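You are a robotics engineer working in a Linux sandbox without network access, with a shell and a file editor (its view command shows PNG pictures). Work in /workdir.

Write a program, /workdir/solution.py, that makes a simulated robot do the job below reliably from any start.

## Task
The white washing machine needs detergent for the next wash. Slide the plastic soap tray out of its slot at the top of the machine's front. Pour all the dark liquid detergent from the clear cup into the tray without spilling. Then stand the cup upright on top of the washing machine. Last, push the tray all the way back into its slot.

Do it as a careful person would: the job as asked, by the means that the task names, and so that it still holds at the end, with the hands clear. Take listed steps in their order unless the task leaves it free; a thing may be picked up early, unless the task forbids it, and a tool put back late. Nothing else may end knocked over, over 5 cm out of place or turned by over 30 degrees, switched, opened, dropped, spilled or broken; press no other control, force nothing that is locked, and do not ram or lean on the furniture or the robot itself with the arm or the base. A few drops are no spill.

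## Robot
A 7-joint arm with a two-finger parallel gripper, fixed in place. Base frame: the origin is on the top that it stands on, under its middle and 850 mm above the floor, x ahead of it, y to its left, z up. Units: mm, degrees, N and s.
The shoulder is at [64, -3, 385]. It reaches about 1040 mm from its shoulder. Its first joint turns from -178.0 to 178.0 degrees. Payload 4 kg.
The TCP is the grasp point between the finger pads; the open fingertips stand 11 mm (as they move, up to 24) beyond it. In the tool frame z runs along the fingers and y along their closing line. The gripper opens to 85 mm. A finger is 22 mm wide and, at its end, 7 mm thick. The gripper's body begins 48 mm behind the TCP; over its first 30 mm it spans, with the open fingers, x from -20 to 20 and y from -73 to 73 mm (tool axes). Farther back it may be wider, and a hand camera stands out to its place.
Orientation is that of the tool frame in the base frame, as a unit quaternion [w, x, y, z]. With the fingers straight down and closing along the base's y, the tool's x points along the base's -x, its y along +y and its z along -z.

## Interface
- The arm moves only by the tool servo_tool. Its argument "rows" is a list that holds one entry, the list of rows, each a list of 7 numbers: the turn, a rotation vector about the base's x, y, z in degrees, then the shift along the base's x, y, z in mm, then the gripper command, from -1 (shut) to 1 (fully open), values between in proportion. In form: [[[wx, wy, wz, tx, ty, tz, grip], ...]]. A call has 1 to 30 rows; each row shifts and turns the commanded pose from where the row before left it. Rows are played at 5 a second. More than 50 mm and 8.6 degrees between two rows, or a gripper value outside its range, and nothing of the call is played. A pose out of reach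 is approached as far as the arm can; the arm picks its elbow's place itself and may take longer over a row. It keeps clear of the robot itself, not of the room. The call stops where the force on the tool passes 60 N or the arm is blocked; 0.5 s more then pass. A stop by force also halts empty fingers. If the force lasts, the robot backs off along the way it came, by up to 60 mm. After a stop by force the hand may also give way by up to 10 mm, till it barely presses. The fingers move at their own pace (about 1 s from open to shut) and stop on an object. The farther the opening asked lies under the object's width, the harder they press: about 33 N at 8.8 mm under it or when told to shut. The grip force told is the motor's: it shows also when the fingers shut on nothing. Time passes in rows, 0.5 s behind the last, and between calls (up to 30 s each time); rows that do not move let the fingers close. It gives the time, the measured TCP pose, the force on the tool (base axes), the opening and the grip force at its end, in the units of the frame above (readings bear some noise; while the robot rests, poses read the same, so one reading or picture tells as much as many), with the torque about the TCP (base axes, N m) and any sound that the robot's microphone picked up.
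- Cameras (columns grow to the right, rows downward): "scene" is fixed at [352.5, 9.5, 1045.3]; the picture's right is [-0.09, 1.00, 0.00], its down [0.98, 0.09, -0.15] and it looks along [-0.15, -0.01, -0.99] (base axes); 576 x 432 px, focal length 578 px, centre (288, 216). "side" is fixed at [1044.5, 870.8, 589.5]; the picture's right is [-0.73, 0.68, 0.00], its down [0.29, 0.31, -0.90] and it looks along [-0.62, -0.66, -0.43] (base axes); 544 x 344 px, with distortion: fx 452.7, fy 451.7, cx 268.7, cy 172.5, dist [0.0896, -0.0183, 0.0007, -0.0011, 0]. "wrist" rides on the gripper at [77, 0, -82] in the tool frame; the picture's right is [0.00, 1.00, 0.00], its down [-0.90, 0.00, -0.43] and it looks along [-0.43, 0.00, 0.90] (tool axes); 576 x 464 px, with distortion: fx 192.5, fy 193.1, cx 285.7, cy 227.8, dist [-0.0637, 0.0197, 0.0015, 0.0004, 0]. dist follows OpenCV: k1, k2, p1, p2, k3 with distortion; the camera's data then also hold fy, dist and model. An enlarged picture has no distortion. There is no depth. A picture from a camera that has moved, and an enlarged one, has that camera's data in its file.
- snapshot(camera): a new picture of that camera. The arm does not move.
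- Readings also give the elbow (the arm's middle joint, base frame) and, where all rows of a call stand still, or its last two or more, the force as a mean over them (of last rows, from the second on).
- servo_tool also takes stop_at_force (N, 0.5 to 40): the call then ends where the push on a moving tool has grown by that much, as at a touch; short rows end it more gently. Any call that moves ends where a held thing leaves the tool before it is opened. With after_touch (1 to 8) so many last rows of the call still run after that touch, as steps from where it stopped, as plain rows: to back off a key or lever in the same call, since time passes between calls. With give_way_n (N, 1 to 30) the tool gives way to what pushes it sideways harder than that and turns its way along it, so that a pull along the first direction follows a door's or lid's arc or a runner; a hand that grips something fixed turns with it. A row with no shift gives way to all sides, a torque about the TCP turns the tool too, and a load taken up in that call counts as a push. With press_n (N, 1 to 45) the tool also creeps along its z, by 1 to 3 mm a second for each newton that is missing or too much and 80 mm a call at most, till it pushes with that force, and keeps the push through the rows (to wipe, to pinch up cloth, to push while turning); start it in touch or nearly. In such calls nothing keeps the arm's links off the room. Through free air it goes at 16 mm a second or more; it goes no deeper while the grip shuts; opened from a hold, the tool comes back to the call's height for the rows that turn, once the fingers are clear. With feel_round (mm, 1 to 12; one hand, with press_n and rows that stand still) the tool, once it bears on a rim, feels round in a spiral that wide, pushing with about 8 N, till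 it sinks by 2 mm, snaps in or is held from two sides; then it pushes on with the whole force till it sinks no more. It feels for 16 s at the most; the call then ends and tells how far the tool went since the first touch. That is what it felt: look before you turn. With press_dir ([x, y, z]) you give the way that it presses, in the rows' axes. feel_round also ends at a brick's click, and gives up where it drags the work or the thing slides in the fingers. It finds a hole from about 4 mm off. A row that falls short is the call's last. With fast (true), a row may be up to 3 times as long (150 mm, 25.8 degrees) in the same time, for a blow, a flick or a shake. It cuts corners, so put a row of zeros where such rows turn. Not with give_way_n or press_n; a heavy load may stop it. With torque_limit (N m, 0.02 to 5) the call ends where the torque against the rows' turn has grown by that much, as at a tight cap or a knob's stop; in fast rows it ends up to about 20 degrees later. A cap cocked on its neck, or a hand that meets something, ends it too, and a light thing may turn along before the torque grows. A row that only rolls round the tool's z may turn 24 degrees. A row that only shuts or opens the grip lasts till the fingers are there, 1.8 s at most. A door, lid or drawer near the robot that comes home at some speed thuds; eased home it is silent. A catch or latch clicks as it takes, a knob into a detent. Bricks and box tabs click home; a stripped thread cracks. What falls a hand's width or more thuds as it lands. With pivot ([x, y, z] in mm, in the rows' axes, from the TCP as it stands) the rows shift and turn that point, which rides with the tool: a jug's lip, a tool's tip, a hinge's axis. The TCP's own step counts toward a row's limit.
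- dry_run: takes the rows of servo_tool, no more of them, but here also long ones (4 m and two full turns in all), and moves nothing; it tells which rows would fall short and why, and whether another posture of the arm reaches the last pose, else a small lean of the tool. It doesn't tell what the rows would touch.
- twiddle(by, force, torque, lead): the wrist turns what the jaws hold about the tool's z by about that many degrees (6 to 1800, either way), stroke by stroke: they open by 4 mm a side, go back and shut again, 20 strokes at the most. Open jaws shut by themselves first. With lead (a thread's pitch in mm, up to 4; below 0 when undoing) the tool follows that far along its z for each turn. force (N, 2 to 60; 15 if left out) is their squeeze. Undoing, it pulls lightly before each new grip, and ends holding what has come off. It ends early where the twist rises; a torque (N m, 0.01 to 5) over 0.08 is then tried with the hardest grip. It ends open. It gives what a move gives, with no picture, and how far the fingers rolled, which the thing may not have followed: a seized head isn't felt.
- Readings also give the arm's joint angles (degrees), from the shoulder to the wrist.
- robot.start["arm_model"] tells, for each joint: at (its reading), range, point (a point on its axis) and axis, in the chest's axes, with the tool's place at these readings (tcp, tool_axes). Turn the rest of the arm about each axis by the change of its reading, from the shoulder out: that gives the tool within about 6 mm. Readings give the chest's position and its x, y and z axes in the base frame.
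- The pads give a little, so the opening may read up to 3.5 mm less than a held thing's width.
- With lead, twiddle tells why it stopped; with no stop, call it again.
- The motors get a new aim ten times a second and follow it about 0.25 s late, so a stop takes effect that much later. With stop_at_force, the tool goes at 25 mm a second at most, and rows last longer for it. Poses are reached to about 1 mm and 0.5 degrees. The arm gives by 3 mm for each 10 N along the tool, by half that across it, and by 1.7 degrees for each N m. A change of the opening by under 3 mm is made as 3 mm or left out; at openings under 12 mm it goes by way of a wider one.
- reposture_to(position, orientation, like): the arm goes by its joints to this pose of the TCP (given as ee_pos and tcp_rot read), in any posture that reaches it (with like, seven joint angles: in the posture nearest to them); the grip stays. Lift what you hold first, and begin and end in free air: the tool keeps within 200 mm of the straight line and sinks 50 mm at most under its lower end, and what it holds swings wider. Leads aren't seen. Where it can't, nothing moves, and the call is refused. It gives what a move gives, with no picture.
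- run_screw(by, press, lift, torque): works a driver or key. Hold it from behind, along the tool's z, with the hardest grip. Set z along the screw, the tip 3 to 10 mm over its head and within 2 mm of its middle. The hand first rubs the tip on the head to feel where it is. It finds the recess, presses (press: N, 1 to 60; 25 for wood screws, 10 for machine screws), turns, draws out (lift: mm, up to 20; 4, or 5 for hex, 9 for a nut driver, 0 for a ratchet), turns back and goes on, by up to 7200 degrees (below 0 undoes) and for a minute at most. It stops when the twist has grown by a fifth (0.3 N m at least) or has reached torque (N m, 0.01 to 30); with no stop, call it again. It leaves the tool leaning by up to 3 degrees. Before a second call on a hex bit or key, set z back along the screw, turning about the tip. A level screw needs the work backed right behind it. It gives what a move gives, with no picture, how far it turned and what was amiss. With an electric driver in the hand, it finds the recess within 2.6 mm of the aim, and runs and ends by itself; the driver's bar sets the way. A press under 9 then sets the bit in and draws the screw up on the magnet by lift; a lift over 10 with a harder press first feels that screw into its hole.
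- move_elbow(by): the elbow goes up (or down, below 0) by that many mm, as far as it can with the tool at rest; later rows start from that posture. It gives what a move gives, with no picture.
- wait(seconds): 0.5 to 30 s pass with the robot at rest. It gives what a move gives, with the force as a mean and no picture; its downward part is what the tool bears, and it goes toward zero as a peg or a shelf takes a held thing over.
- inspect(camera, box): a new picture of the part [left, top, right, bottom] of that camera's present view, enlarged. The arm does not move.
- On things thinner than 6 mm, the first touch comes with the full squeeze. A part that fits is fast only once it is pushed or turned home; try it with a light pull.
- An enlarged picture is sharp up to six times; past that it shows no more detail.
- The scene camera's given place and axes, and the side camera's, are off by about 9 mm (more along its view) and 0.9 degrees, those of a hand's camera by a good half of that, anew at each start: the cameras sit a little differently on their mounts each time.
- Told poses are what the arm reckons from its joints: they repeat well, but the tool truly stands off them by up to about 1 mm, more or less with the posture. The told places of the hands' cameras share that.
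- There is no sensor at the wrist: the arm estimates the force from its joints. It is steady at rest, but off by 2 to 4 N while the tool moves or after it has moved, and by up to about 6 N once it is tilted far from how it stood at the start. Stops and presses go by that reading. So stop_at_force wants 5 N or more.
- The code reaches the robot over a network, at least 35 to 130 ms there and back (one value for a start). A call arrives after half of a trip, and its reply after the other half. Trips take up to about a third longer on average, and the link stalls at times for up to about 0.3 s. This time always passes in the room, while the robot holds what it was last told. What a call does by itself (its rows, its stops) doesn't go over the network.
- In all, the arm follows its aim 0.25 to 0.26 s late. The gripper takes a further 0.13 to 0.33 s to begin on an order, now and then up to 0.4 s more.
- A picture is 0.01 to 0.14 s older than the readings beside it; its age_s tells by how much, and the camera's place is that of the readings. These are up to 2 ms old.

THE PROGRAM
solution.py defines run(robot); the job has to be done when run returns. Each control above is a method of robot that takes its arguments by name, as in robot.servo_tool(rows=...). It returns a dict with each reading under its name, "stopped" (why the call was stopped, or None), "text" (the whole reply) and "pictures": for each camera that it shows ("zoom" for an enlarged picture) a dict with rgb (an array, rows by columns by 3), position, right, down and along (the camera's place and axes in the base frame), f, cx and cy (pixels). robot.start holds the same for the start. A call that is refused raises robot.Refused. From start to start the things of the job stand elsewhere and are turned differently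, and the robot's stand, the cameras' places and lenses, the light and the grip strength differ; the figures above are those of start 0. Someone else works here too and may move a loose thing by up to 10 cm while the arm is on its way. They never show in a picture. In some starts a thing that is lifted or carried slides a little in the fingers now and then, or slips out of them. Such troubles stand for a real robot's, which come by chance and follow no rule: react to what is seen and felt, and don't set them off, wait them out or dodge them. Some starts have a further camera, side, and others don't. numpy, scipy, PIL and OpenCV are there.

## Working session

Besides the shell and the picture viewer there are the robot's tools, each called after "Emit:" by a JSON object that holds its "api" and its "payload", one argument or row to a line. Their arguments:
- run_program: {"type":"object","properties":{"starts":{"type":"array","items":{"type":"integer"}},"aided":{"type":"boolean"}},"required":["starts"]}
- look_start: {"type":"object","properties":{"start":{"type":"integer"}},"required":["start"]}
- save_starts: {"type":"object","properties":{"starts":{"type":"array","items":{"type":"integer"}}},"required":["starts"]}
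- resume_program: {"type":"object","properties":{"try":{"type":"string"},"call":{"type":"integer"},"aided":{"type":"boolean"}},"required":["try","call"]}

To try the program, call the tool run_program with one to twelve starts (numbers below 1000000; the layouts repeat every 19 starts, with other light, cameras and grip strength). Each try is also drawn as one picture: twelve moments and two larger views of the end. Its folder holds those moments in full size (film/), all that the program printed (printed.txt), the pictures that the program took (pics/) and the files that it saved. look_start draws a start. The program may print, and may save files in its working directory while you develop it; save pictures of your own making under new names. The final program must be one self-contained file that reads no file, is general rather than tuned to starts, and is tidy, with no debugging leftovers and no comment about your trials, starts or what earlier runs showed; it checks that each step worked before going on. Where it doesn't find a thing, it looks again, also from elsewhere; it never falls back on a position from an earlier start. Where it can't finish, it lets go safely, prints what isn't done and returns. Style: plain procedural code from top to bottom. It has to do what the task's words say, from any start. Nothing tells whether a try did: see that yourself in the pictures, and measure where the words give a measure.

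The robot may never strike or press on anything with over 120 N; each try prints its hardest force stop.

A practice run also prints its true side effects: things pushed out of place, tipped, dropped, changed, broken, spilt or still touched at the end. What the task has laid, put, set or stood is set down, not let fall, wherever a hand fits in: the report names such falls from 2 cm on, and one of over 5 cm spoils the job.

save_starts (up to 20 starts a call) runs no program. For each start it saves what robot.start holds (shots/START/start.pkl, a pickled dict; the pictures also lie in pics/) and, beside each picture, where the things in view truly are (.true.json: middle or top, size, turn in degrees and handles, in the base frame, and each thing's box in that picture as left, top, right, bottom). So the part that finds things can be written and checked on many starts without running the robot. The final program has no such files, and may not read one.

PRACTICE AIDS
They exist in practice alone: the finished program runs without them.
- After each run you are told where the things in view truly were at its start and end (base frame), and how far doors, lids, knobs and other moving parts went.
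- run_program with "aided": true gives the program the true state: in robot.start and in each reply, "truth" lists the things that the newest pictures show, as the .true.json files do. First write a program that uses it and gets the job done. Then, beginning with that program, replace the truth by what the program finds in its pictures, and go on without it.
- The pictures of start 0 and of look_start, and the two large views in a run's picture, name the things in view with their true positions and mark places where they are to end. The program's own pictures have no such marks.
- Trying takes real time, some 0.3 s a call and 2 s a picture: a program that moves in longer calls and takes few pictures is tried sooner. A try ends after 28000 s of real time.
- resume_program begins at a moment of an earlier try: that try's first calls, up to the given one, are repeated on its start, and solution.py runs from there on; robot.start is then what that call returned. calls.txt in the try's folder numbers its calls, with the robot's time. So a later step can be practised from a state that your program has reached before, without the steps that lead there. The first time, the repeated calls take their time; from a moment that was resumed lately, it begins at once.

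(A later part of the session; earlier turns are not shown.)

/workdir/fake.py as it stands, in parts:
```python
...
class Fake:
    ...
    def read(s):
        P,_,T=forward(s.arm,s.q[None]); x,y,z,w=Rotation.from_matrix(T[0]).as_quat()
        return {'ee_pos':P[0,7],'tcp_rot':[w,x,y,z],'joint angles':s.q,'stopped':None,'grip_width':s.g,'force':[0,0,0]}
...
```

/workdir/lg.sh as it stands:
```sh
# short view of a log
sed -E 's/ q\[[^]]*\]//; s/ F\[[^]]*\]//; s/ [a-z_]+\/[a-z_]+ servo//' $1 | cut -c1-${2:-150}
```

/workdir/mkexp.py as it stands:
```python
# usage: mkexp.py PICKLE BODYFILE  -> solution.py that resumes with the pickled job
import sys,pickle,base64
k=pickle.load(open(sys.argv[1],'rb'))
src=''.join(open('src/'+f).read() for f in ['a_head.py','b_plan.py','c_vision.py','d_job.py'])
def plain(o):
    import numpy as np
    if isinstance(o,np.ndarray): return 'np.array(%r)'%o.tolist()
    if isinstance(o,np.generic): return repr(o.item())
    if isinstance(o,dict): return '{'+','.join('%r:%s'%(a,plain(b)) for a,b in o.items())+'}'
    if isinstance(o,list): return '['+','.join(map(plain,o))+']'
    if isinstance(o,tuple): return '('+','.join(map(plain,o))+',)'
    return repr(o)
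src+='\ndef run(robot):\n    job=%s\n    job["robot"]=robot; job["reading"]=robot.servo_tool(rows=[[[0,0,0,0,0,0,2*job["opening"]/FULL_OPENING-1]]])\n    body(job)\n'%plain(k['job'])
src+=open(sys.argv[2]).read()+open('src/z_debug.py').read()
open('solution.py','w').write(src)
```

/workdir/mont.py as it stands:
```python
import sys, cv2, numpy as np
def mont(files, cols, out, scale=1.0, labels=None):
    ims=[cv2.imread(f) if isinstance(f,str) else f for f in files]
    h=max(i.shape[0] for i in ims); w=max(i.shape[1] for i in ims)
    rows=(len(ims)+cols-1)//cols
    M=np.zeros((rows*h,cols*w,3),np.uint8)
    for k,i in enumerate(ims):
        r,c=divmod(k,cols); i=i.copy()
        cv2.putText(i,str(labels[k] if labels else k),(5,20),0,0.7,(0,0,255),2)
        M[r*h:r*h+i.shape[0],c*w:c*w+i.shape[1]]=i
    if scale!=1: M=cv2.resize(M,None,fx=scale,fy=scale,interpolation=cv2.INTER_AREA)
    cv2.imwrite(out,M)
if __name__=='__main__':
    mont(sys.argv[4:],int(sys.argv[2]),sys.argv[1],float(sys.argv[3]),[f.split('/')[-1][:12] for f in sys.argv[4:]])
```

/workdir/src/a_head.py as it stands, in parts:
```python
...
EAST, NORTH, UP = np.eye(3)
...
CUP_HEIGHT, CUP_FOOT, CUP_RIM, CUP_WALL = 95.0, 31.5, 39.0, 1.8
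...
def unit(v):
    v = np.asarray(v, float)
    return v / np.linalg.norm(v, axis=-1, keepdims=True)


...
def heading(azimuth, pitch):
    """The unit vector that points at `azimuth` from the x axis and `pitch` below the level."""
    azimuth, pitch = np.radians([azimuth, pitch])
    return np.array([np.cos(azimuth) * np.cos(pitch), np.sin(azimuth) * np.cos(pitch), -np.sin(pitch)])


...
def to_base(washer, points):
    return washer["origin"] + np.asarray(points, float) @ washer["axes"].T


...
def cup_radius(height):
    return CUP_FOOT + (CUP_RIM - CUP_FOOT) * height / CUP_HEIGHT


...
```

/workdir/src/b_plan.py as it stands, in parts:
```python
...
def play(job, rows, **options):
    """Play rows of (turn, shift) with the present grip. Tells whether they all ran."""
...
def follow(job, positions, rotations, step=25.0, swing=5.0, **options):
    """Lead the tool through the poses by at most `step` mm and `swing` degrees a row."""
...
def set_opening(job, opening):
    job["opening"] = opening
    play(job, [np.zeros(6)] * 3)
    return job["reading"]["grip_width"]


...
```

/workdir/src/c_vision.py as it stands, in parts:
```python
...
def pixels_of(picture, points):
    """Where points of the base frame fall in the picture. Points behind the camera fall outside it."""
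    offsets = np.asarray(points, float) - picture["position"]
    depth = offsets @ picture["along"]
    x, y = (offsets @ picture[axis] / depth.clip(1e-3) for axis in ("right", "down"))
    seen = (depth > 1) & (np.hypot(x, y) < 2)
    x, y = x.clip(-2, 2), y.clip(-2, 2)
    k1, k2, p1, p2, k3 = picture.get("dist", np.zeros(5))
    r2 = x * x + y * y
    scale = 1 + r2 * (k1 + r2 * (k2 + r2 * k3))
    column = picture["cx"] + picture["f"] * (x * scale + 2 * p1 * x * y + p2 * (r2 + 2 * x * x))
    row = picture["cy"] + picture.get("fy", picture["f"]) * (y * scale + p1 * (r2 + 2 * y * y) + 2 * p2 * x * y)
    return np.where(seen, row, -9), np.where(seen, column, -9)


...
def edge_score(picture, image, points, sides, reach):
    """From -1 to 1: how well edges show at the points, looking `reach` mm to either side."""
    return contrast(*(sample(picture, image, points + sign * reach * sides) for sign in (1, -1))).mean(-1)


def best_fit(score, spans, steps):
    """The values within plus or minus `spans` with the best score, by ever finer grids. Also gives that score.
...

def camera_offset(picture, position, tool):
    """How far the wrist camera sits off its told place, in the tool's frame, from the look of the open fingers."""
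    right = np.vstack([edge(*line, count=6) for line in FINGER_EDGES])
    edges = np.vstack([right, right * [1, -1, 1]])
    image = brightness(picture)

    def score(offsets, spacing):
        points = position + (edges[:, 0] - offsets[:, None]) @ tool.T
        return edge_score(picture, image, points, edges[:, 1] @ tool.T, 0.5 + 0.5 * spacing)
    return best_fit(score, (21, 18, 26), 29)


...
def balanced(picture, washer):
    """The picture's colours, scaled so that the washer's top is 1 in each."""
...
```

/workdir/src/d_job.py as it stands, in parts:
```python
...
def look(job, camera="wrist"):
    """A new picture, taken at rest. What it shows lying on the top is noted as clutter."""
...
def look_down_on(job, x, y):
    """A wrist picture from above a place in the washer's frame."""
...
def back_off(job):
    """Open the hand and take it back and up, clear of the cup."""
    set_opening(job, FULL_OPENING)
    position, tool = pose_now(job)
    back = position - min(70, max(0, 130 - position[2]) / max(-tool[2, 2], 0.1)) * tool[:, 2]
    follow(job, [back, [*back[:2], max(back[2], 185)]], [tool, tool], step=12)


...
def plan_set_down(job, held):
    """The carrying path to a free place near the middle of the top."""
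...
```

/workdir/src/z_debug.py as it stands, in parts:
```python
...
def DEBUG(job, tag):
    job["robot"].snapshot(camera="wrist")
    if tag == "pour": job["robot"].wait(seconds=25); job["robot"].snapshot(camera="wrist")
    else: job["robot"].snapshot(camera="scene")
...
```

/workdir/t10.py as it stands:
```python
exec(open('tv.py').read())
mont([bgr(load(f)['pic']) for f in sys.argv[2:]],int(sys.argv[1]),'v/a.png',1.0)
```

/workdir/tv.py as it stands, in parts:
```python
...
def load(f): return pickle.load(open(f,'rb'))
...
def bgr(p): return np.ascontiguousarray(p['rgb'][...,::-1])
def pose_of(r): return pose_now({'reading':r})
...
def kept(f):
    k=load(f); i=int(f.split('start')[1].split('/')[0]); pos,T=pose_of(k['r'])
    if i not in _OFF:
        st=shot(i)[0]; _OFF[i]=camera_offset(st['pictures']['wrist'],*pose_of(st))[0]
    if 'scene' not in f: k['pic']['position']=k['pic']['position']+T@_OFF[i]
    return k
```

Emit:
{"api": "resume_program", "payload": {
  "try": "014_start3",
  "call": 79
}}

```text
start 3: the program ran to its end; ended at 198 s after 1 calls; force stops 0; side effects: blend cup is still touched; picture: runs/020_start3/film.png
truly, at the start (base frame, mm): apron washer soap drawer middle [479.0, 277.0, -80.0], slid to 0.0 (shut 0.0, open 200.0); blending cup middle [395.0, 316.0, 48.0], turned -100.0 degrees; apron washer top top [470.0, 548.0, 0.0], turned 45.0 degrees; apron washer program dial middle [671.0, 340.0, -73.0], turned to -0.0 degrees (shut 0.0, open 315.0); apron dryer start button middle [425.0, 77.0, -89.0], slid to -0.0 (shut 0.0, open 2.0)
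truly, at the end (base frame, mm): apron washer soap drawer middle [620.0, 136.0, -80.0], slid to 200.0 (shut 0.0, open 200.0); blending cup middle [469.0, 418.0, 102.0], turned -92.0 degrees; apron washer top top [470.0, 548.0, 0.0], turned 45.0 degrees; sponge middle [609.0, 593.0, 16.0]; apron washer program dial middle [671.0, 340.0, -73.0], turned to -0.0 degrees (shut 0.0, open 315.0); apron washer power button middle [775.0, 455.0, -89.0], slid to -0.0 (shut 0.0, open 2.0); apron dryer start button middle [425.0, 77.0, -89.0], slid to -0.0 (shut 0.0, open 2.0); apron washer start button middle [849.0, 530.0, -89.0], slid to -0.0 (shut 0.0, open 2.0)
truly, parts that move: apron washer soap drawer slides from 0 (shut) to 200 (open) mm: 0 at the start, 0 to 200 on the way, 200 at the end; apron washer program dial turns from 0 (shut) to 315 (open) degrees: -0 at the start, -0 to -0 on the way, -0 at the end; apron dryer start button slides from 0 (shut) to 2 (open) mm: -0 at the start, -0 to -0 on the way, -0 at the end; apron dryer power button slides from 0 (shut) to 2 (open) mm: -0 at the start, -0 to -0 on the way, -0 at the end; apron dryer program dial turns from 0 (shut) to 315 (open) degrees: -0 at the start, -0 to -0 on the way, -0 at the end; apron washer power button slides from 0 (shut) to 2 (open) mm: -0 at the start, -0 to -0 on the way, -0 at the end; apron washer start button slides from 0 (shut) to 2 (open) mm: -0 at the start, -0 to -0 on the way, -0 at the end
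```

```bash
cd /workdir; cat > e1.py <<'E'
UNDER = 4
CARRY_HEIGHT = 30.0
def holds_cup(job): return 58 < job["reading"]["grip_width"] < 82 and job["reading"]["grip_force"] > 3
def body(job):
    set_opening(job, job["reading"]["grip_width"] - UNDER)
    P, T = plan_set_down(job, job["held"])
    P, T = P[:-3], T[:-3]
    follow(job, P, T, step=20)
    P, T = P[:9:-1], T[:9:-1]
    for k in range(20):
        if not holds_cup(job): break
        follow(job, P, T, step=20)
        P, T = P[::-1], T[::-1]
    else: return
    DEBUG(job, "end")
    back_off(job)
    DEBUG(job, "end")
    for x, y in ((-100, -80), (-200, -150), (0, -100)):
        look_down_on(job, x, y); look(job, "scene")
E
python3 mkexp.py runs/014_start3/k012_stand_cup_scene.pkl e1.py
```

```text
(no output)
```

Emit:
{"api": "resume_program", "payload": {
  "try": "014_start3",
  "call": 77,
  "aided": true
}}

```text
start 3: the program ran to its end; ended at 255 s after 37 calls; force stops 0; side effects: blend cup tipped; picture: runs/021_start3/film.png
truly, at the start (base frame, mm): apron washer soap drawer middle [479.0, 277.0, -80.0], slid to 0.0 (shut 0.0, open 200.0); blending cup middle [395.0, 316.0, 48.0], turned -100.0 degrees; apron washer top top [470.0, 548.0, 0.0], turned 45.0 degrees; apron washer program dial middle [671.0, 340.0, -73.0], turned to -0.0 degrees (shut 0.0, open 315.0); apron dryer start button middle [425.0, 77.0, -89.0], slid to -0.0 (shut 0.0, open 2.0)
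truly, at the end (base frame, mm): apron washer soap drawer middle [620.0, 136.0, -80.0], slid to 200.0 (shut 0.0, open 200.0); blending cup middle [616.0, 324.0, 35.0], turned -82.0 degrees; apron washer top top [470.0, 548.0, 0.0], turned 45.0 degrees; sponge middle [609.0, 593.0, 16.0]; apron washer program dial middle [671.0, 340.0, -73.0], turned to -0.0 degrees (shut 0.0, open 315.0); apron washer power button middle [775.0, 455.0, -89.0], slid to -0.0 (shut 0.0, open 2.0); apron washer start button middle [849.0, 530.0, -89.0], slid to -0.0 (shut 0.0, open 2.0)
truly, parts that move: apron washer soap drawer slides from 0 (shut) to 200 (open) mm: 0 at the start, 0 to 200 on the way, 200 at the end; apron washer program dial turns from 0 (shut) to 315 (open) degrees: -0 at the start, -0 to -0 on the way, -0 at the end; apron dryer start button slides from 0 (shut) to 2 (open) mm: -0 at the start, -0 to -0 on the way, -0 at the end; apron dryer power button slides from 0 (shut) to 2 (open) mm: -0 at the start, -0 to -0 on the way, -0 at the end; apron dryer program dial turns from 0 (shut) to 315 (open) degrees: -0 at the start, -0 to -0 on the way, -0 at the end; apron washer power button slides from 0 (shut) to 2 (open) mm: -0 at the start, -0 to -0 on the way, -0 at the end; apron washer start button slides from 0 (shut) to 2 (open) mm: -0 at the start, -0 to -0 on the way, -0 at the end
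```

```bash
cd /workdir; sh lg.sh runs/021_start3/log.txt 200 | grep -v "repos\|picture\|route"
```

```text
#1 191.1 p[-251.8, -386.3, 110.9] w69.5/30.5 cup[-6.0, 0.0, 8.0] t1   
#2 192.7 p[-251.8, -386.4, 110.8] w70.8/19.5 cup[-6.0, 0.0, 8.0] t1   
#3 199.6 p[-102.2, -96.0, 90.8] w70.8/19.5 cup[-7.0, 0.0, 8.0] t1   
#4 202.5 p[-94.9, 56.9, 91.0] w70.8/19.0 cup[-7.0, -1.0, 8.0] t1   
#5 207.7 p[-136.6, -213.4, 90.7] w70.8/19.9 cup[-6.0, -0.0, 8.0] t1   
#6 212.8 p[-94.9, 56.7, 90.5] w70.8/19.2 cup[-7.0, 0.0, 8.0] t1   
#7 218.1 p[-136.4, -213.7, 90.7] w70.8/19.9 cup[-6.0, -0.0, 8.0] t1   
#8 223.4 p[-94.8, 56.7, 91.1] w70.8/19.2 cup[-7.0, 0.0, 8.0] t1   
#9 226.5 p[-103.3, -102.9, 91.4] w66.0/0.1 cup[11.0, -16.0, 81.0] t137 stopped in row 14: the held thing left the tool; the commanded pose is  
#12 228.2 p[-103.5, -102.5, 91.3] w84.8/0.0   
#13 231.2 p[-150.7, -148.2, 185.2] w84.8/0.0   
#20 241.6 p[-100.2, -80.5, 175.1] w84.8/0.0   
#21 242.4 p[-100.2, -80.5, 175.2] w84.8/0.0   
#23 243.2 p[-100.2, -80.5, 175.2] w84.8/0.0   
#26 246.2 p[-200.1, -150.1, 175.1] w84.8/0.1   
#27 247.0 p[-200.1, -150.1, 175.0] w84.8/0.0   
#29 247.8 p[-200.1, -150.1, 175.0] w84.8/0.0   
#33 253.1 p[0.3, -99.7, 175.2] w84.8/0.1   
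#34 253.8 p[0.3, -99.7, 175.1] w84.8/0.0   
#36 254.7 p[0.3, -99.7, 175.1] w84.8/0.1   
```

```bash
cd /workdir; cat > e1.py <<'E'
CARRY_HEIGHT = 30.0
def body(job):
    set_opening(job, job["reading"]["grip_width"] - 4)
    P, T = plan_set_down(job, job["held"])
    follow(job, P[:-8], T[:-8], step=30)
    for w in (67, 68.6, 70, 71.7, 73, 74.8, 76, 78):
        set_opening(job, w); play(job, [np.zeros(6)] * 2)
E
python3 mkexp.py runs/014_start3/k012_stand_cup_scene.pkl e1.py
```

```text
(no output)
```

Emit:
{"api": "resume_program", "payload": {
  "try": "014_start3",
  "call": 77,
  "aided": true
}}

```text
start 3: the program ran to its end; ended at 215 s after 19 calls; force stops 0; side effects: blend cup is still touched; picture: runs/022_start3/film.png
truly, at the start (base frame, mm): apron washer soap drawer middle [479.0, 277.0, -80.0], slid to 0.0 (shut 0.0, open 200.0); blending cup middle [395.0, 316.0, 48.0], turned -100.0 degrees; apron washer top top [470.0, 548.0, 0.0], turned 45.0 degrees; apron washer program dial middle [671.0, 340.0, -73.0], turned to -0.0 degrees (shut 0.0, open 315.0); apron dryer start button middle [425.0, 77.0, -89.0], slid to -0.0 (shut 0.0, open 2.0)
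truly, at the end (base frame, mm): apron washer soap drawer middle [620.0, 136.0, -80.0], slid to 200.0 (shut 0.0, open 200.0); blending cup middle [454.0, 429.0, 48.0], turned -127.0 degrees; apron washer top top [470.0, 548.0, 0.0], turned 45.0 degrees; sponge middle [609.0, 593.0, 16.0]; apron washer program dial middle [671.0, 340.0, -73.0], turned to -0.0 degrees (shut 0.0, open 315.0); apron washer power button middle [775.0, 455.0, -89.0], slid to -0.0 (shut 0.0, open 2.0); apron dryer start button middle [425.0, 77.0, -89.0], slid to -0.0 (shut 0.0, open 2.0); apron washer start button middle [849.0, 530.0, -89.0], slid to -0.0 (shut 0.0, open 2.0)
truly, parts that move: apron washer soap drawer slides from 0 (shut) to 200 (open) mm: 0 at the start, 0 to 200 on the way, 200 at the end; apron washer program dial turns from 0 (shut) to 315 (open) degrees: -0 at the start, -0 to -0 on the way, -0 at the end; apron dryer start button slides from 0 (shut) to 2 (open) mm: -0 at the start, -0 to -0 on the way, -0 at the end; apron dryer power button slides from 0 (shut) to 2 (open) mm: -0 at the start, -0 to -0 on the way, -0 at the end; apron dryer program dial turns from 0 (shut) to 315 (open) degrees: -0 at the start, -0 to -0 on the way, -0 at the end; apron washer power button slides from 0 (shut) to 2 (open) mm: -0 at the start, -0 to -0 on the way, -0 at the end; apron washer start button slides from 0 (shut) to 2 (open) mm: -0 at the start, -0 to -0 on the way, -0 at the end
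```

```bash
cd /workdir; sh lg.sh runs/022_start3/log.txt 200 | grep -v "repos\|picture\|route"
```

```text
#1 191.1 p[-251.8, -386.3, 110.9] w69.5/30.5 cup[-6.0, 0.0, 8.0] t1   
#2 192.7 p[-251.8, -386.4, 110.8] w70.8/19.5 cup[-6.0, 0.0, 8.0] t1   
#3 197.0 p[-98.2, -70.8, 90.7] w70.8/19.5 cup[-6.0, 0.0, 8.0] t1   
#4 198.2 p[-98.2, -71.1, 90.6] w71.2/14.5 cup[-6.0, -0.0, 8.0] t1   
#5 199.1 p[-98.2, -71.1, 90.6] w71.2/15.0 cup[-6.0, -0.0, 8.0] t1   
#6 200.2 p[-98.2, -71.1, 90.5] w71.5/8.8 cup[-6.0, -0.0, 8.0] t1   
#7 201.2 p[-98.2, -71.1, 90.5] w71.5/9.5 cup[-6.0, -0.0, 8.0] t1   
#8 202.3 p[-98.2, -71.0, 90.4] w72.5/5.4 cup[-6.0, -0.0, 7.0] t1   
#9 203.3 p[-98.2, -71.1, 90.4] w72.5/5.4 cup[-6.0, -0.0, 7.0] t1   
#10 204.9 p[-98.1, -71.2, 90.8] w77.2/14.2 cup[-41.0, -1.0, 11.0] t0   
#11 205.9 p[-98.2, -71.3, 90.9] w76.8/18.4 cup[-42.0, -0.0, 11.0] t0   
#12 207.0 p[-98.2, -71.3, 90.8] w77.2/14.2 cup[-41.0, -0.0, 11.0] t0   
#13 208.0 p[-98.2, -71.3, 90.8] w77.2/14.2 cup[-41.0, -0.0, 11.0] t0   
#14 209.1 p[-98.2, -71.3, 90.7] w78.0/9.6 cup[-42.0, -0.0, 10.0] t0   
#15 210.1 p[-98.2, -71.3, 90.7] w78.0/8.5 cup[-42.0, -0.0, 10.0] t0   
#16 211.2 p[-98.2, -71.3, 90.6] w78.5/5.0 cup[-42.0, -0.0, 10.0] t0   
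#17 212.2 p[-98.2, -71.3, 90.6] w78.5/5.7 cup[-42.0, -0.0, 10.0] t0   
#18 213.8 p[-98.2, -71.5, 91.1] w76.5/22.5 cup[-42.0, -1.0, 12.0] t0   
#19 214.6 p[-98.3, -71.8, 90.8] w79.2/1.6 cup[-41.0, -1.0, 12.0] t0 stopped in row 2: the held thing left the tool; the commanded pose is   
```

```bash
cd /workdir; cat > e1.py <<'E'
CARRY_HEIGHT = 30.0
def holds_cup(job): return 58 < job["reading"]["grip_width"] < 82 and job["reading"]["grip_force"] > 1
def body(job):
    set_opening(job, job["reading"]["grip_width"] - 4)
    set_opening(job, job["reading"]["grip_width"] - 2.2)
    P, T = plan_set_down(job, job["held"])
    P, T = P[:-3], T[:-3]
    follow(job, P, T, step=20)
    P, T = P[:11:-1], T[:11:-1]
    for k in range(30):
        if not holds_cup(job): break
        follow(job, P, T, step=20)
        P, T = P[::-1], T[::-1]
    else: return
    DEBUG(job, "end")
    back_off(job)
    DEBUG(job, "end")
    for x, y in ((-100, -80), (-200, -150), (0, -100)):
        look_down_on(job, x, y); look(job, "scene")
E
python3 mkexp.py runs/014_start3/k012_stand_cup_scene.pkl e1.py
```

```text
(no output)
```

Emit:
{"api": "resume_program", "payload": {
  "try": "014_start3",
  "call": 77,
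  "aided": true
}}

```text
start 3: the program ran to its end; ended at 257 s after 39 calls; force stops 0; side effects: none; picture: runs/023_start3/film.png
truly, at the start (base frame, mm): apron washer soap drawer middle [479.0, 277.0, -80.0], slid to 0.0 (shut 0.0, open 200.0); blending cup middle [395.0, 316.0, 48.0], turned -100.0 degrees; apron washer top top [470.0, 548.0, 0.0], turned 45.0 degrees; apron washer program dial middle [671.0, 340.0, -73.0], turned to -0.0 degrees (shut 0.0, open 315.0); apron dryer start button middle [425.0, 77.0, -89.0], slid to -0.0 (shut 0.0, open 2.0)
truly, at the end (base frame, mm): apron washer soap drawer middle [620.0, 136.0, -80.0], slid to 200.0 (shut 0.0, open 200.0); blending cup middle [426.0, 490.0, 48.0], turned -74.0 degrees; apron washer top top [470.0, 548.0, 0.0], turned 45.0 degrees; sponge middle [609.0, 593.0, 16.0]; apron washer program dial middle [671.0, 340.0, -73.0], turned to -0.0 degrees (shut 0.0, open 315.0); apron washer power button middle [775.0, 455.0, -89.0], slid to -0.0 (shut 0.0, open 2.0); apron washer start button middle [849.0, 530.0, -89.0], slid to -0.0 (shut 0.0, open 2.0)
truly, parts that move: apron washer soap drawer slides from 0 (shut) to 200 (open) mm: 0 at the start, 0 to 200 on the way, 200 at the end; apron washer program dial turns from 0 (shut) to 315 (open) degrees: -0 at the start, -0 to -0 on the way, -0 at the end; apron dryer start button slides from 0 (shut) to 2 (open) mm: -0 at the start, -0 to -0 on the way, -0 at the end; apron dryer power button slides from 0 (shut) to 2 (open) mm: -0 at the start, -0 to -0 on the way, -0 at the end; apron dryer program dial turns from 0 (shut) to 315 (open) degrees: -0 at the start, -0 to -0 on the way, -0 at the end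; apron washer power button slides from 0 (shut) to 2 (open) mm: -0 at the start, -0 to -0 on the way, -0 at the end; apron washer start button slides from 0 (shut) to 2 (open) mm: -0 at the start, -0 to -0 on the way, -0 at the end
```

```bash
cd /workdir; sh lg.sh runs/023_start3/log.txt 200 | grep "cup\["
```

```text
#1 191.1 p[-251.8, -386.3, 110.9] w69.5/30.5 cup[-6.0, 0.0, 8.0] t1   
#2 192.7 p[-251.8, -386.4, 110.8] w70.8/19.5 cup[-6.0, 0.0, 8.0] t1   
#3 194.4 p[-251.8, -386.4, 110.6] w71.5/10.8 cup[-6.0, 0.0, 8.0] t1   
#4 201.1 p[-102.1, -96.1, 90.2] w71.5/10.1 cup[-7.0, -0.0, 8.0] t1   
#5 204.0 p[-94.5, 57.0, 90.1] w71.5/10.5 cup[-7.0, 0.0, 8.0] t1   
#6 208.4 p[-119.9, -168.3, 90.6] w71.5/10.5 cup[-6.0, -0.0, 8.0] t1   
#7 212.7 p[-94.8, 57.0, 90.7] w71.5/10.4 cup[-6.0, 0.0, 8.0] t1   
#8 217.1 p[-119.6, -168.2, 90.8] w71.5/10.6 cup[-6.0, -0.0, 8.0] t1   
#9 221.4 p[-94.6, 56.8, 90.3] w71.5/10.4 cup[-6.0, 0.0, 8.0] t1   
#10 225.9 p[-119.9, -168.3, 90.8] w71.5/10.0 cup[-7.0, -0.0, 8.0] t1   
#11 228.9 p[-93.2, -20.9, 91.0] w78.0/0.1 cup[-21.0, 6.0, 44.0] t18 stopped in row 14: the held thing left the tool; the commanded pose is  
```

```bash
cd /workdir; sed -i 's/    else: return/    else: return\n    play(job, [np.zeros(6)]); play(job, [np.zeros(6)])/; s/for x, y in ((-100, -80), (-200, -150), (0, -100)):/for x, y in ((-100, -80),):/' e1.py; python3 mkexp.py runs/014_start3/k012_stand_cup_scene.pkl e1.py; python3 t10.py 2 runs/023_start3/k00[1-4]*.pkl
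```

```text
(no output)
```

Emit:
{"api": "resume_program", "payload": {
  "try": "014_start3",
  "call": 77,
  "aided": true
}}

```text
start 3: the program ran to its end; ended at 335 s after 35 calls; force stops 0; side effects: blend cup is still touched; picture: runs/024_start3/film.png
truly, at the start (base frame, mm): apron washer soap drawer middle [479.0, 277.0, -80.0], slid to 0.0 (shut 0.0, open 200.0); blending cup middle [395.0, 316.0, 48.0], turned -100.0 degrees; apron washer top top [470.0, 548.0, 0.0], turned 45.0 degrees; apron washer program dial middle [671.0, 340.0, -73.0], turned to -0.0 degrees (shut 0.0, open 315.0); apron dryer start button middle [425.0, 77.0, -89.0], slid to -0.0 (shut 0.0, open 2.0)
truly, at the end (base frame, mm): apron washer soap drawer middle [620.0, 136.0, -80.0], slid to 200.0 (shut 0.0, open 200.0); blending cup middle [367.0, 545.0, 111.0], turned -90.0 degrees; apron washer top top [470.0, 548.0, 0.0], turned 45.0 degrees; sponge middle [609.0, 593.0, 16.0]; apron washer program dial middle [671.0, 340.0, -73.0], turned to -0.0 degrees (shut 0.0, open 315.0)
truly, parts that move: apron washer soap drawer slides from 0 (shut) to 200 (open) mm: 0 at the start, 0 to 200 on the way, 200 at the end; apron washer program dial turns from 0 (shut) to 315 (open) degrees: -0 at the start, -0 to -0 on the way, -0 at the end; apron dryer start button slides from 0 (shut) to 2 (open) mm: -0 at the start, -0 to -0 on the way, -0 at the end; apron dryer power button slides from 0 (shut) to 2 (open) mm: -0 at the start, -0 to -0 on the way, -0 at the end; apron dryer program dial turns from 0 (shut) to 315 (open) degrees: -0 at the start, -0 to -0 on the way, -0 at the end; apron washer power button slides from 0 (shut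) to 2 (open) mm: -0 at the start, -0 to -0 on the way, -0 at the end; apron washer start button slides from 0 (shut) to 2 (open) mm: -0 at the start, -0 to -0 on the way, -0 at the end
```

Emit:
{"api": "resume_program", "payload": {
  "try": "014_start3",
  "call": 76,
  "aided": true
}}

```text
start 3: the program ran to its end; ended at 333 s after 34 calls; force stops 0; side effects: blend cup is still touched; picture: runs/025_start3/film.png
truly, at the start (base frame, mm): apron washer soap drawer middle [479.0, 277.0, -80.0], slid to 0.0 (shut 0.0, open 200.0); blending cup middle [395.0, 316.0, 48.0], turned -100.0 degrees; apron washer top top [470.0, 548.0, 0.0], turned 45.0 degrees; apron washer program dial middle [671.0, 340.0, -73.0], turned to -0.0 degrees (shut 0.0, open 315.0); apron dryer start button middle [425.0, 77.0, -89.0], slid to -0.0 (shut 0.0, open 2.0)
truly, at the end (base frame, mm): apron washer soap drawer middle [620.0, 136.0, -80.0], slid to 200.0 (shut 0.0, open 200.0); blending cup middle [367.0, 547.0, 109.0], turned -90.0 degrees; apron washer top top [470.0, 548.0, 0.0], turned 45.0 degrees; sponge middle [609.0, 593.0, 16.0]; apron washer program dial middle [671.0, 340.0, -73.0], turned to -0.0 degrees (shut 0.0, open 315.0)
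truly, parts that move: apron washer soap drawer slides from 0 (shut) to 200 (open) mm: 0 at the start, 0 to 200 on the way, 200 at the end; apron washer program dial turns from 0 (shut) to 315 (open) degrees: -0 at the start, -0 to -0 on the way, -0 at the end; apron dryer start button slides from 0 (shut) to 2 (open) mm: -0 at the start, -0 to -0 on the way, -0 at the end; apron dryer power button slides from 0 (shut) to 2 (open) mm: -0 at the start, -0 to -0 on the way, -0 at the end; apron washer power button slides from 0 (shut) to 2 (open) mm: -0 at the start, -0 to -0 on the way, -0 at the end; apron washer start button slides from 0 (shut) to 2 (open) mm: -0 at the start, -0 to -0 on the way, -0 at the end; apron washer door turns from 0 (shut) to 130 (open) degrees: 0 at the start, 0 to 0 on the way, 0 at the end; apron dryer program dial turns from 0 (shut) to 315 (open) degrees: -0 at the start, -0 to -0 on the way, -0 at the end
```

```bash
cd /workdir; for d in runs/02[45]_start3; do sh lg.sh $d/log.txt 130 | grep "cup\[" | tail -5; echo; done
```

```text
#31 317.1 p[-94.6, 56.8, 90.9] w67.5/2.5 cup[25.0, 0.0, 10.0] t17   
#32 321.6 p[-119.5, -168.1, 90.6] w67.5/3.3 cup[25.0, -0.0, 10.0] t17   
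#33 325.9 p[-94.2, 56.6, 90.9] w67.5/2.4 cup[25.0, -0.0, 10.0] t17   
#34 330.3 p[-118.2, -168.8, 91.1] w67.5/2.4 cup[25.0, 0.0, 10.0] t17   
#35 334.6 p[-93.7, 57.0, 90.7] w67.5/2.3 cup[25.0, -0.0, 10.0] t17   

#30 315.0 p[-94.8, 56.5, 90.5] w67.5/3.0 cup[25.0, 0.0, 14.0] t21   
#31 319.5 p[-119.8, -169.0, 90.3] w67.5/2.7 cup[25.0, 0.0, 14.0] t21   
#32 323.9 p[-95.2, 56.8, 90.1] w67.5/2.8 cup[24.0, -0.0, 14.0] t21   
#33 328.2 p[-119.3, -168.7, 90.5] w67.5/3.2 cup[25.0, -0.0, 14.0] t21   
#34 332.7 p[-94.5, 57.0, 90.2] w67.5/2.8 cup[25.0, 0.0, 13.0] t21   
```

```bash
cd /workdir; for d in runs/02[45]_start3; do sh lg.sh $d/log.txt 130 | grep "cup\[" | awk '{k=$6 $7 $8 $9 $10; if (k!=p) print; p=k}' | cut -c1-90 | awk 'NR%2==1'; echo; done; cat e1.py
```

```text
#1 191.1 p[-251.8, -386.3, 110.9] w69.5/30.5 cup[-6.0, 0.0, 8.0] t1   
#3 194.4 p[-251.8, -386.4, 110.6] w71.5/10.8 cup[-6.0, 0.0, 8.0] t1   
#5 204.1 p[-94.4, 57.2, 90.2] w71.5/10.5 cup[-6.0, 0.0, 7.0] t1   
#7 212.8 p[-95.2, 57.2, 90.6] w71.5/10.4 cup[-6.0, -0.0, 8.0] t1   
#9 221.5 p[-94.8, 57.1, 90.8] w71.5/10.4 cup[-7.0, -0.0, 8.0] t1   
#11 230.4 p[-94.5, 56.8, 91.1] w71.5/10.6 cup[-7.0, 0.0, 8.0] t1   
#13 239.1 p[-94.3, 57.3, 90.7] w71.5/10.6 cup[-6.0, 0.0, 8.0] t1   
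#15 247.8 p[-94.6, 57.6, 90.5] w71.5/10.7 cup[-6.0, -0.0, 8.0] t1   
#17 254.4 p[-98.4, -77.8, 90.5] w67.5/2.8 cup[25.0, 0.0, 11.0] t17 stopped in row 9: the h
#19 264.4 p[-94.2, 56.8, 90.6] w67.5/2.1 cup[26.0, -0.0, 11.0] t17   
#21 273.1 p[-93.4, 57.3, 90.6] w67.5/2.2 cup[25.0, -0.0, 10.0] t16   
#23 282.0 p[-94.9, 56.5, 91.0] w67.5/2.9 cup[25.0, 0.0, 11.0] t17   
#25 290.9 p[-94.0, 57.0, 90.7] w67.5/2.6 cup[25.0, -0.0, 11.0] t17   
#27 299.7 p[-94.4, 57.1, 90.5] w67.5/2.5 cup[26.0, 0.0, 11.0] t17   
#29 308.4 p[-94.4, 57.4, 91.1] w67.5/2.3 cup[25.0, -0.0, 11.0] t17   
#31 317.1 p[-94.6, 56.8, 90.9] w67.5/2.5 cup[25.0, 0.0, 10.0] t17   
#33 325.9 p[-94.2, 56.6, 90.9] w67.5/2.4 cup[25.0, -0.0, 10.0] t17   
#35 334.6 p[-93.7, 57.0, 90.7] w67.5/2.3 cup[25.0, -0.0, 10.0] t17   

#1 190.3 p[-251.8, -386.3, 111.1] w69.5/30.4 cup[-7.0, 0.0, 8.0] t1   
#3 193.6 p[-251.8, -386.4, 110.8] w71.5/9.7 cup[-6.0, 0.0, 8.0] t1   
#5 205.9 p[-119.6, -169.2, 90.5] w67.5/2.9 cup[25.0, -0.0, 14.0] t21   
#7 214.8 p[-119.6, -168.9, 90.4] w67.5/2.9 cup[24.0, 0.0, 14.0] t21   
#9 223.5 p[-119.6, -169.2, 90.4] w67.5/2.7 cup[25.0, -0.0, 14.0] t21   
#11 232.2 p[-119.4, -168.9, 90.3] w67.5/2.8 cup[24.0, -0.0, 14.0] t21   
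#13 240.9 p[-119.8, -168.9, 90.2] w67.5/2.8 cup[24.0, 0.0, 14.0] t21   
#15 249.6 p[-119.7, -168.5, 90.4] w67.5/2.9 cup[25.0, -1.0, 13.0] t21   
#17 258.3 p[-119.9, -168.8, 90.5] w67.5/2.2 cup[25.0, 0.0, 14.0] t21   
#19 267.1 p[-119.5, -168.9, 90.6] w67.5/2.7 cup[24.0, -0.0, 14.0] t21   
#21 275.9 p[-119.5, -168.9, 90.4] w67.5/2.4 cup[24.0, -0.0, 14.0] t21   
#23 284.6 p[-119.3, -168.8, 90.5] w67.5/2.6 cup[25.0, -0.0, 13.0] t21   
#25 293.3 p[-119.6, -168.5, 90.2] w67.5/2.2 cup[25.0, 0.0, 13.0] t21   
#27 302.0 p[-119.0, -169.0, 90.3] w67.5/2.6 cup[25.0, -1.0, 13.0] t21   
#29 310.7 p[-119.9, -168.9, 90.1] w67.5/2.4 cup[24.0, 0.0, 14.0] t21   
#31 319.5 p[-119.8, -169.0, 90.3] w67.5/2.7 cup[25.0, 0.0, 14.0] t21   
#33 328.2 p[-119.3, -168.7, 90.5] w67.5/3.2 cup[25.0, -0.0, 14.0] t21   

CARRY_HEIGHT = 30.0
def holds_cup(job): return 58 < job["reading"]["grip_width"] < 82 and job["reading"]["grip_force"] > 1
def body(job):
    set_opening(job, job["reading"]["grip_width"] - 4)
    set_opening(job, job["reading"]["grip_width"] - 2.2)
    P, T = plan_set_down(job, job["held"])
    P, T = P[:-3], T[:-3]
    follow(job, P, T, step=20)
    P, T = P[:11:-1], T[:11:-1]
    for k in range(30):
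        if not holds_cup(job): break
        follow(job, P, T, step=20)
        P, T = P[::-1], T[::-1]
    else: return
    play(job, [np.zeros(6)]); play(job, [np.zeros(6)])
    DEBUG(job, "end")
    back_off(job)
    DEBUG(job, "end")
    for x, y in ((-100, -80),):
        look_down_on(job, x, y); look(job, "scene")
```

```bash
cd /workdir; cat > t10.py <<'E'
exec(open('tv.py').read())
fs=[sorted(glob.glob('runs/014_start%d/k*DEBUG_wrist.pkl'%i))[-1] for i in (1,2,4,6,8)]+['runs/023_start3/k003_DEBUG_wrist.pkl']
ims=[]
for f in fs:
    im=bgr(load(f)['pic'])[150:370,170:400]; ims.append(cv2.resize(im,None,fx=2,fy=2,interpolation=cv2.INTER_CUBIC))
mont(ims,3,'v/a.png',1.0)
E
python3 t10.py
```

```text
(no output)
```

View /workdir/v/a.png

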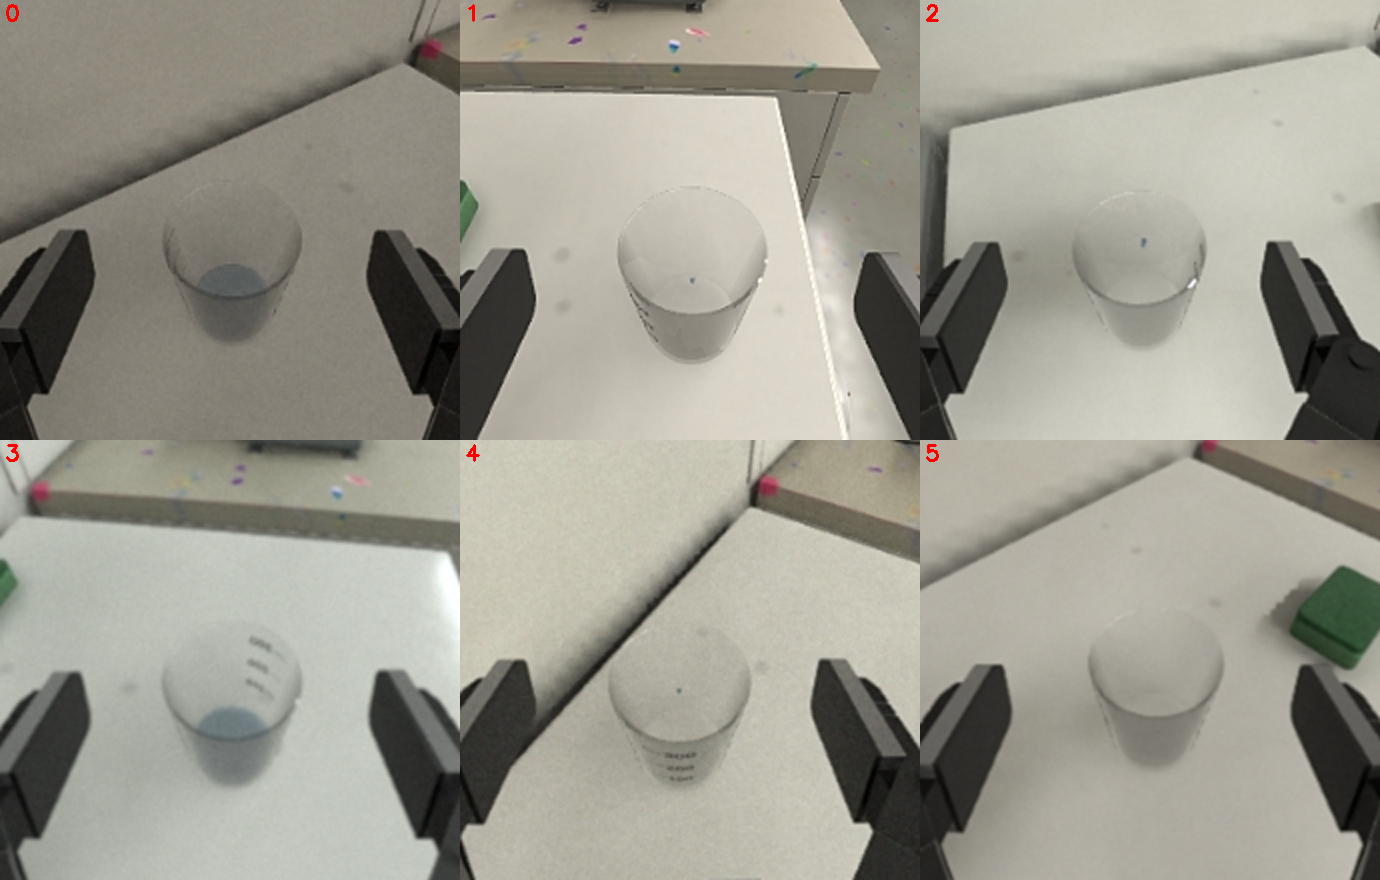

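```bash
cd /workdir; cat >> src/c_vision.py <<'E'


def wall_outline(picture, feet, axis):
    """For cups with these feet and this axis: points round the side that faces the camera, and the ways outward."""
    arc, line = np.linspace(-0.8, 0.8, 9), np.linspace(10, CUP_HEIGHT - 10, 7)
    shares = np.concatenate([arc, arc, np.repeat([-1, 1], len(line))])
    heights = np.concatenate([np.repeat([0, CUP_HEIGHT], len(arc)), line, line])[:, None]
    eye = (picture["position"] - feet)[:, None]
    across = eye - (eye @ axis)[..., None] * axis
    angles = shares * np.arccos((cup_radius(eye @ axis) / np.linalg.norm(across, axis=-1)).clip(-1, 1))
    outward = np.cos(angles)[..., None] * unit(across) + np.sin(angles)[..., None] * np.cross(axis, unit(across))
    points = feet[:, None] + outward * cup_radius(heights) + heights * axis
    return points, np.where(heights == 0, -axis, np.where(heights == CUP_HEIGHT, axis, outward))
E
cat > t11.py <<'E'
exec(open('tv.py').read())
def poses():
    yield 'up',UP,0
    yield 'inv',-UP,CUP_HEIGHT
    for a in range(0,360,15): yield 'ly%d'%a,heading(a,-4.5),CUP_FOOT
def search(pic,W,step=5):
    g=balanced(pic,W).mean(2); im=np.where(g>0.55,g**5,np.nan)
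    grid=to_base(W,np.stack(np.meshgrid(np.arange(-280,281,step),np.arange(-260,261,step),[0],indexing='ij'),-1).reshape(-1,3))
    out=[]
    for name,ax,z in poses():
        if name[0]=='l' and 'ly' not in sys.argv: continue
        feet=grid+z*UP-(ax*[1,1,0])*47
        s=edge_score(pic,im,*wall_outline(pic,feet,ax),5)
        best=[]
        for i in np.argsort(-s)[:1]:
            def score(ch,sp): return edge_score(pic,im,*wall_outline(pic,feet[i]+np.c_[ch,np.zeros(len(ch))],ax),2.5+0.5*sp)
            ch,q=best_fit(score,(8,8),9); out.append((q,name,s[i],feet[i]+[*ch,0]+47.5*ax))
    return sorted(out,key=lambda o:-o[0])
TR={'014_start1':(255,575),'014_start2':(548,513),'014_start4':(332,407),'014_start6':(496,568),'014_start8':(221,691),'013_start5':(690,53),'023_start3':(426,490),'021_start3':(616,324),'019_start3':(487,456),'018_start3':(0,0),'014_start3':(0,0)}
for d,tr in TR.items():
    fs=sorted(glob.glob('runs/%s/k*wrist.pkl'%d))
    if d[:3] in('013','014'): fs=fs[-3:] if d=='014_start3' else fs[-2:]
    for f in fs:
        k=kept(f) if 0 else load(f); J=k['job']; pic=k['pic']; pic['position']=pic['position']+pose_of(k['r'])[1]@J['camera_offset']
        t=time.time(); r=search(pic,J['washer'])
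        print(f[5:34].ljust(30),' | '.join('%s %.2f(%.2f) %s'%(n,q,s,(c[:2]-tr).round()) for q,n,s,c in r[:3]),'%.1fs'%(time.time()-t))
E
OMP_NUM_THREADS=1 python3 t11.py ly
```

```text
014_start1/k014_DEBUG_wrist.p  up 0.87(0.71) [-4.  4.] | ly225 0.56(0.67) [-9. 19.] | ly240 0.56(0.60) [-7. 14.] 2.8s
014_start1/k016_measure_tray_  up 0.79(0.74) [-3.  8.] | inv 0.63(0.67) [-4. 11.] | ly120 0.46(0.46) [-4. 12.] 2.8s
014_start2/k014_DEBUG_wrist.p  up 0.89(0.88) [-0.  1.] | ly15 0.49(0.56) [5. 8.] | ly90 0.45(0.55) [-1. 14.] 2.7s
014_start2/k016_measure_tray_  up 0.93(0.92) [ 0. -1.] | inv 0.53(0.57) [ -6. -11.] | ly135 0.48(0.54) [-22.  -3.] 2.8s
014_start4/k014_DEBUG_wrist.p  ly30 0.64(0.56) [179. 137.] | up 0.61(0.87) [-4.  3.] | ly315 0.55(0.61) [191. 143.] 2.5s
014_start4/k016_measure_tray_  up 0.90(0.94) [-0. -1.] | inv 0.48(0.61) [ 7. -9.] | ly120 0.48(0.61) [  2. -10.] 2.6s
014_start6/k014_DEBUG_wrist.p  up 0.83(0.85) [1. 3.] | ly225 0.62(0.51) [-132.  238.] | ly210 0.60(0.60) [-131.  236.] 2.7s
014_start6/k016_measure_tray_  up 0.91(0.92) [-3.  4.] | ly195 0.53(0.58) [ 2. -2.] | ly345 0.51(0.56) [-12.  -2.] 2.7s
014_start8/k016_DEBUG_wrist.p  up 0.76(0.69) [1. 4.] | ly210 0.52(0.57) [ 2. 19.] | ly30 0.48(0.52) [12. 16.] 2.7s
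014_start8/k018_measure_tray_  inv 0.58(0.43) [ 175. -408.] | ly45 0.45(0.46) [ 230. -105.] | ly60 0.44(0.36) [ 231. -110.] 2.6s
013_start5/k013_DEBUG_wrist.p  up 0.72(0.62) [3. 1.] | ly165 0.51(0.61) [13.  8.] | ly270 0.50(0.56) [193.  37.] 2.6s
013_start5/k014_measure_tray_  inv 0.52(0.43) [-143. -245.] | ly330 0.40(0.47) [181.  23.] | ly300 0.39(0.41) [190.  10.] 2.8s
023_start3/k001_DEBUG_wrist.p  ly45 0.52(0.63) [ 8. 24.] | up 0.52(0.60) [6. 5.] | ly225 0.50(0.55) [ 5. 16.] 2.8s
023_start3/k003_DEBUG_wrist.p  up 0.79(0.93) [-2.  4.] | ly315 0.51(0.61) [-0. 17.] | ly60 0.49(0.59) [-1. 14.] 2.8s
023_start3/k005_body_wrist.pk  up 0.92(0.97) [2. 2.] | ly30 0.60(0.61) [155.  71.] | ly45 0.58(0.52) [156.  69.] 2.7s
023_start3/k007_body_wrist.pk  up 0.55(0.59) [5. 1.] | ly45 0.52(0.41) [148.  45.] | ly30 0.47(0.44) [147.  48.] 2.7s
023_start3/k009_body_wrist.pk  up 0.78(0.80) [3. 0.] | ly30 0.64(0.61) [176.  87.] | ly45 0.60(0.55) [171.  78.] 2.8s
021_start3/k001_DEBUG_wrist.p  ly180 0.59(0.66) [-168.  216.] | ly195 0.58(0.61) [-167.  216.] | ly30 0.57(0.67) [-175.  215.] 2.8s
021_start3/k003_DEBUG_wrist.p  ly30 0.61(0.56) [-48. 230.] | ly45 0.57(0.46) [-47. 226.] | ly330 0.50(0.58) [-32. 238.] 3.0s
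021_start3/k005_body_wrist.pk  ly30 0.59(0.65) [-35. 237.] | ly45 0.59(0.56) [-35. 233.] | ly60 0.51(0.48) [-31. 229.] 2.9s
021_start3/k007_body_wrist.pk  ly30 0.65(0.67) [-10.  -6.] | ly300 0.51(0.63) [-16.   3.] | inv 0.47(0.51) [-13.  -9.] 2.9s
021_start3/k009_body_wrist.pk  ly30 0.64(0.65) [-15. 253.] | ly45 0.63(0.52) [-14. 246.] | ly60 0.51(0.54) [-11. 238.] 2.9s
019_start3/k001_DEBUG_wrist.p  ly30 0.60(0.57) [74. 82.] | ly15 0.55(0.54) [87. 97.] | ly45 0.52(0.54) [79. 79.] 2.7s
018_start3/k001_DEBUG_wrist.p  inv 0.60(0.63) [357. 597.] | ly150 0.56(0.57) [548. 583.] | ly30 0.51(0.49) [537. 568.] 2.4s
014_start3/k013_DEBUG_wrist.p  up 0.56(0.61) [593. 573.] | ly45 0.55(0.56) [559. 542.] | inv 0.52(0.52) [587. 573.] 2.8s
014_start3/k015_DEBUG_wrist.p  inv 0.71(0.75) [498. 492.] | ly45 0.59(0.53) [571. 554.] | ly30 0.57(0.50) [572. 559.] 3.0s
014_start3/k017_measure_tray_  inv 0.53(0.50) [502. 248.] | ly135 0.50(0.43) [596. 549.] | ly45 0.47(0.44) [577. 535.] 3.2s
```

```bash
cd /workdir; python3 t10.py 3 runs/021_start3/k00[1357]*.pkl runs/021_start3/k008*.pkl runs/019_start3/k001*.pkl
```

```text
(no output)
```

View /workdir/v/a.png

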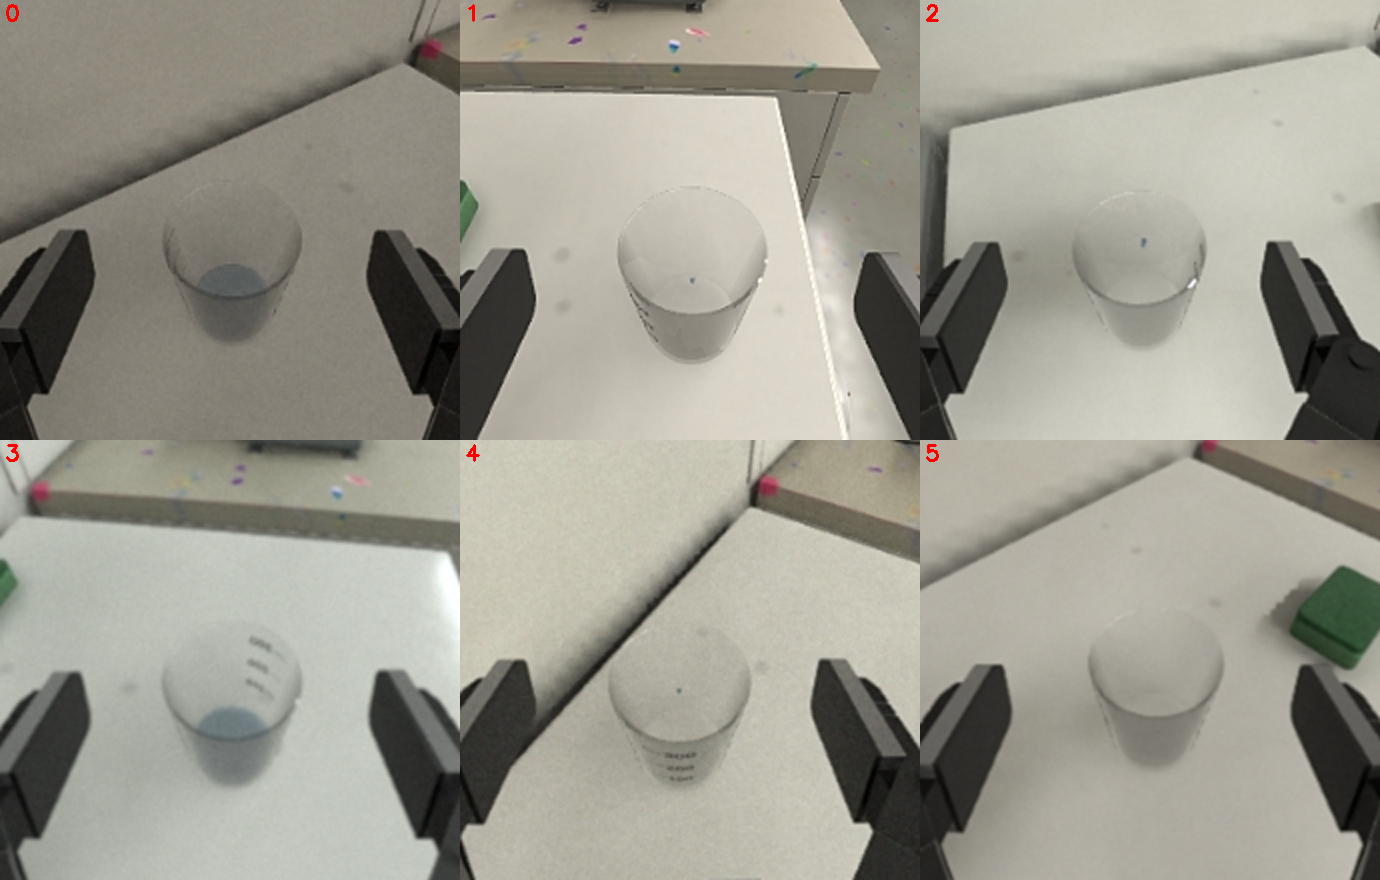

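```bash
cd /workdir; cat > show.py <<'E'
exec(open('tv.py').read())
mont([bgr(load(f)['pic']) for f in sys.argv[3:]],int(sys.argv[1]),'v/a.png',float(sys.argv[2]))
E
python3 show.py 3 0.9 runs/021_start3/k00[1357]*.pkl runs/021_start3/k008*.pkl runs/019_start3/k001*.pkl
```

```text
(no output)
```

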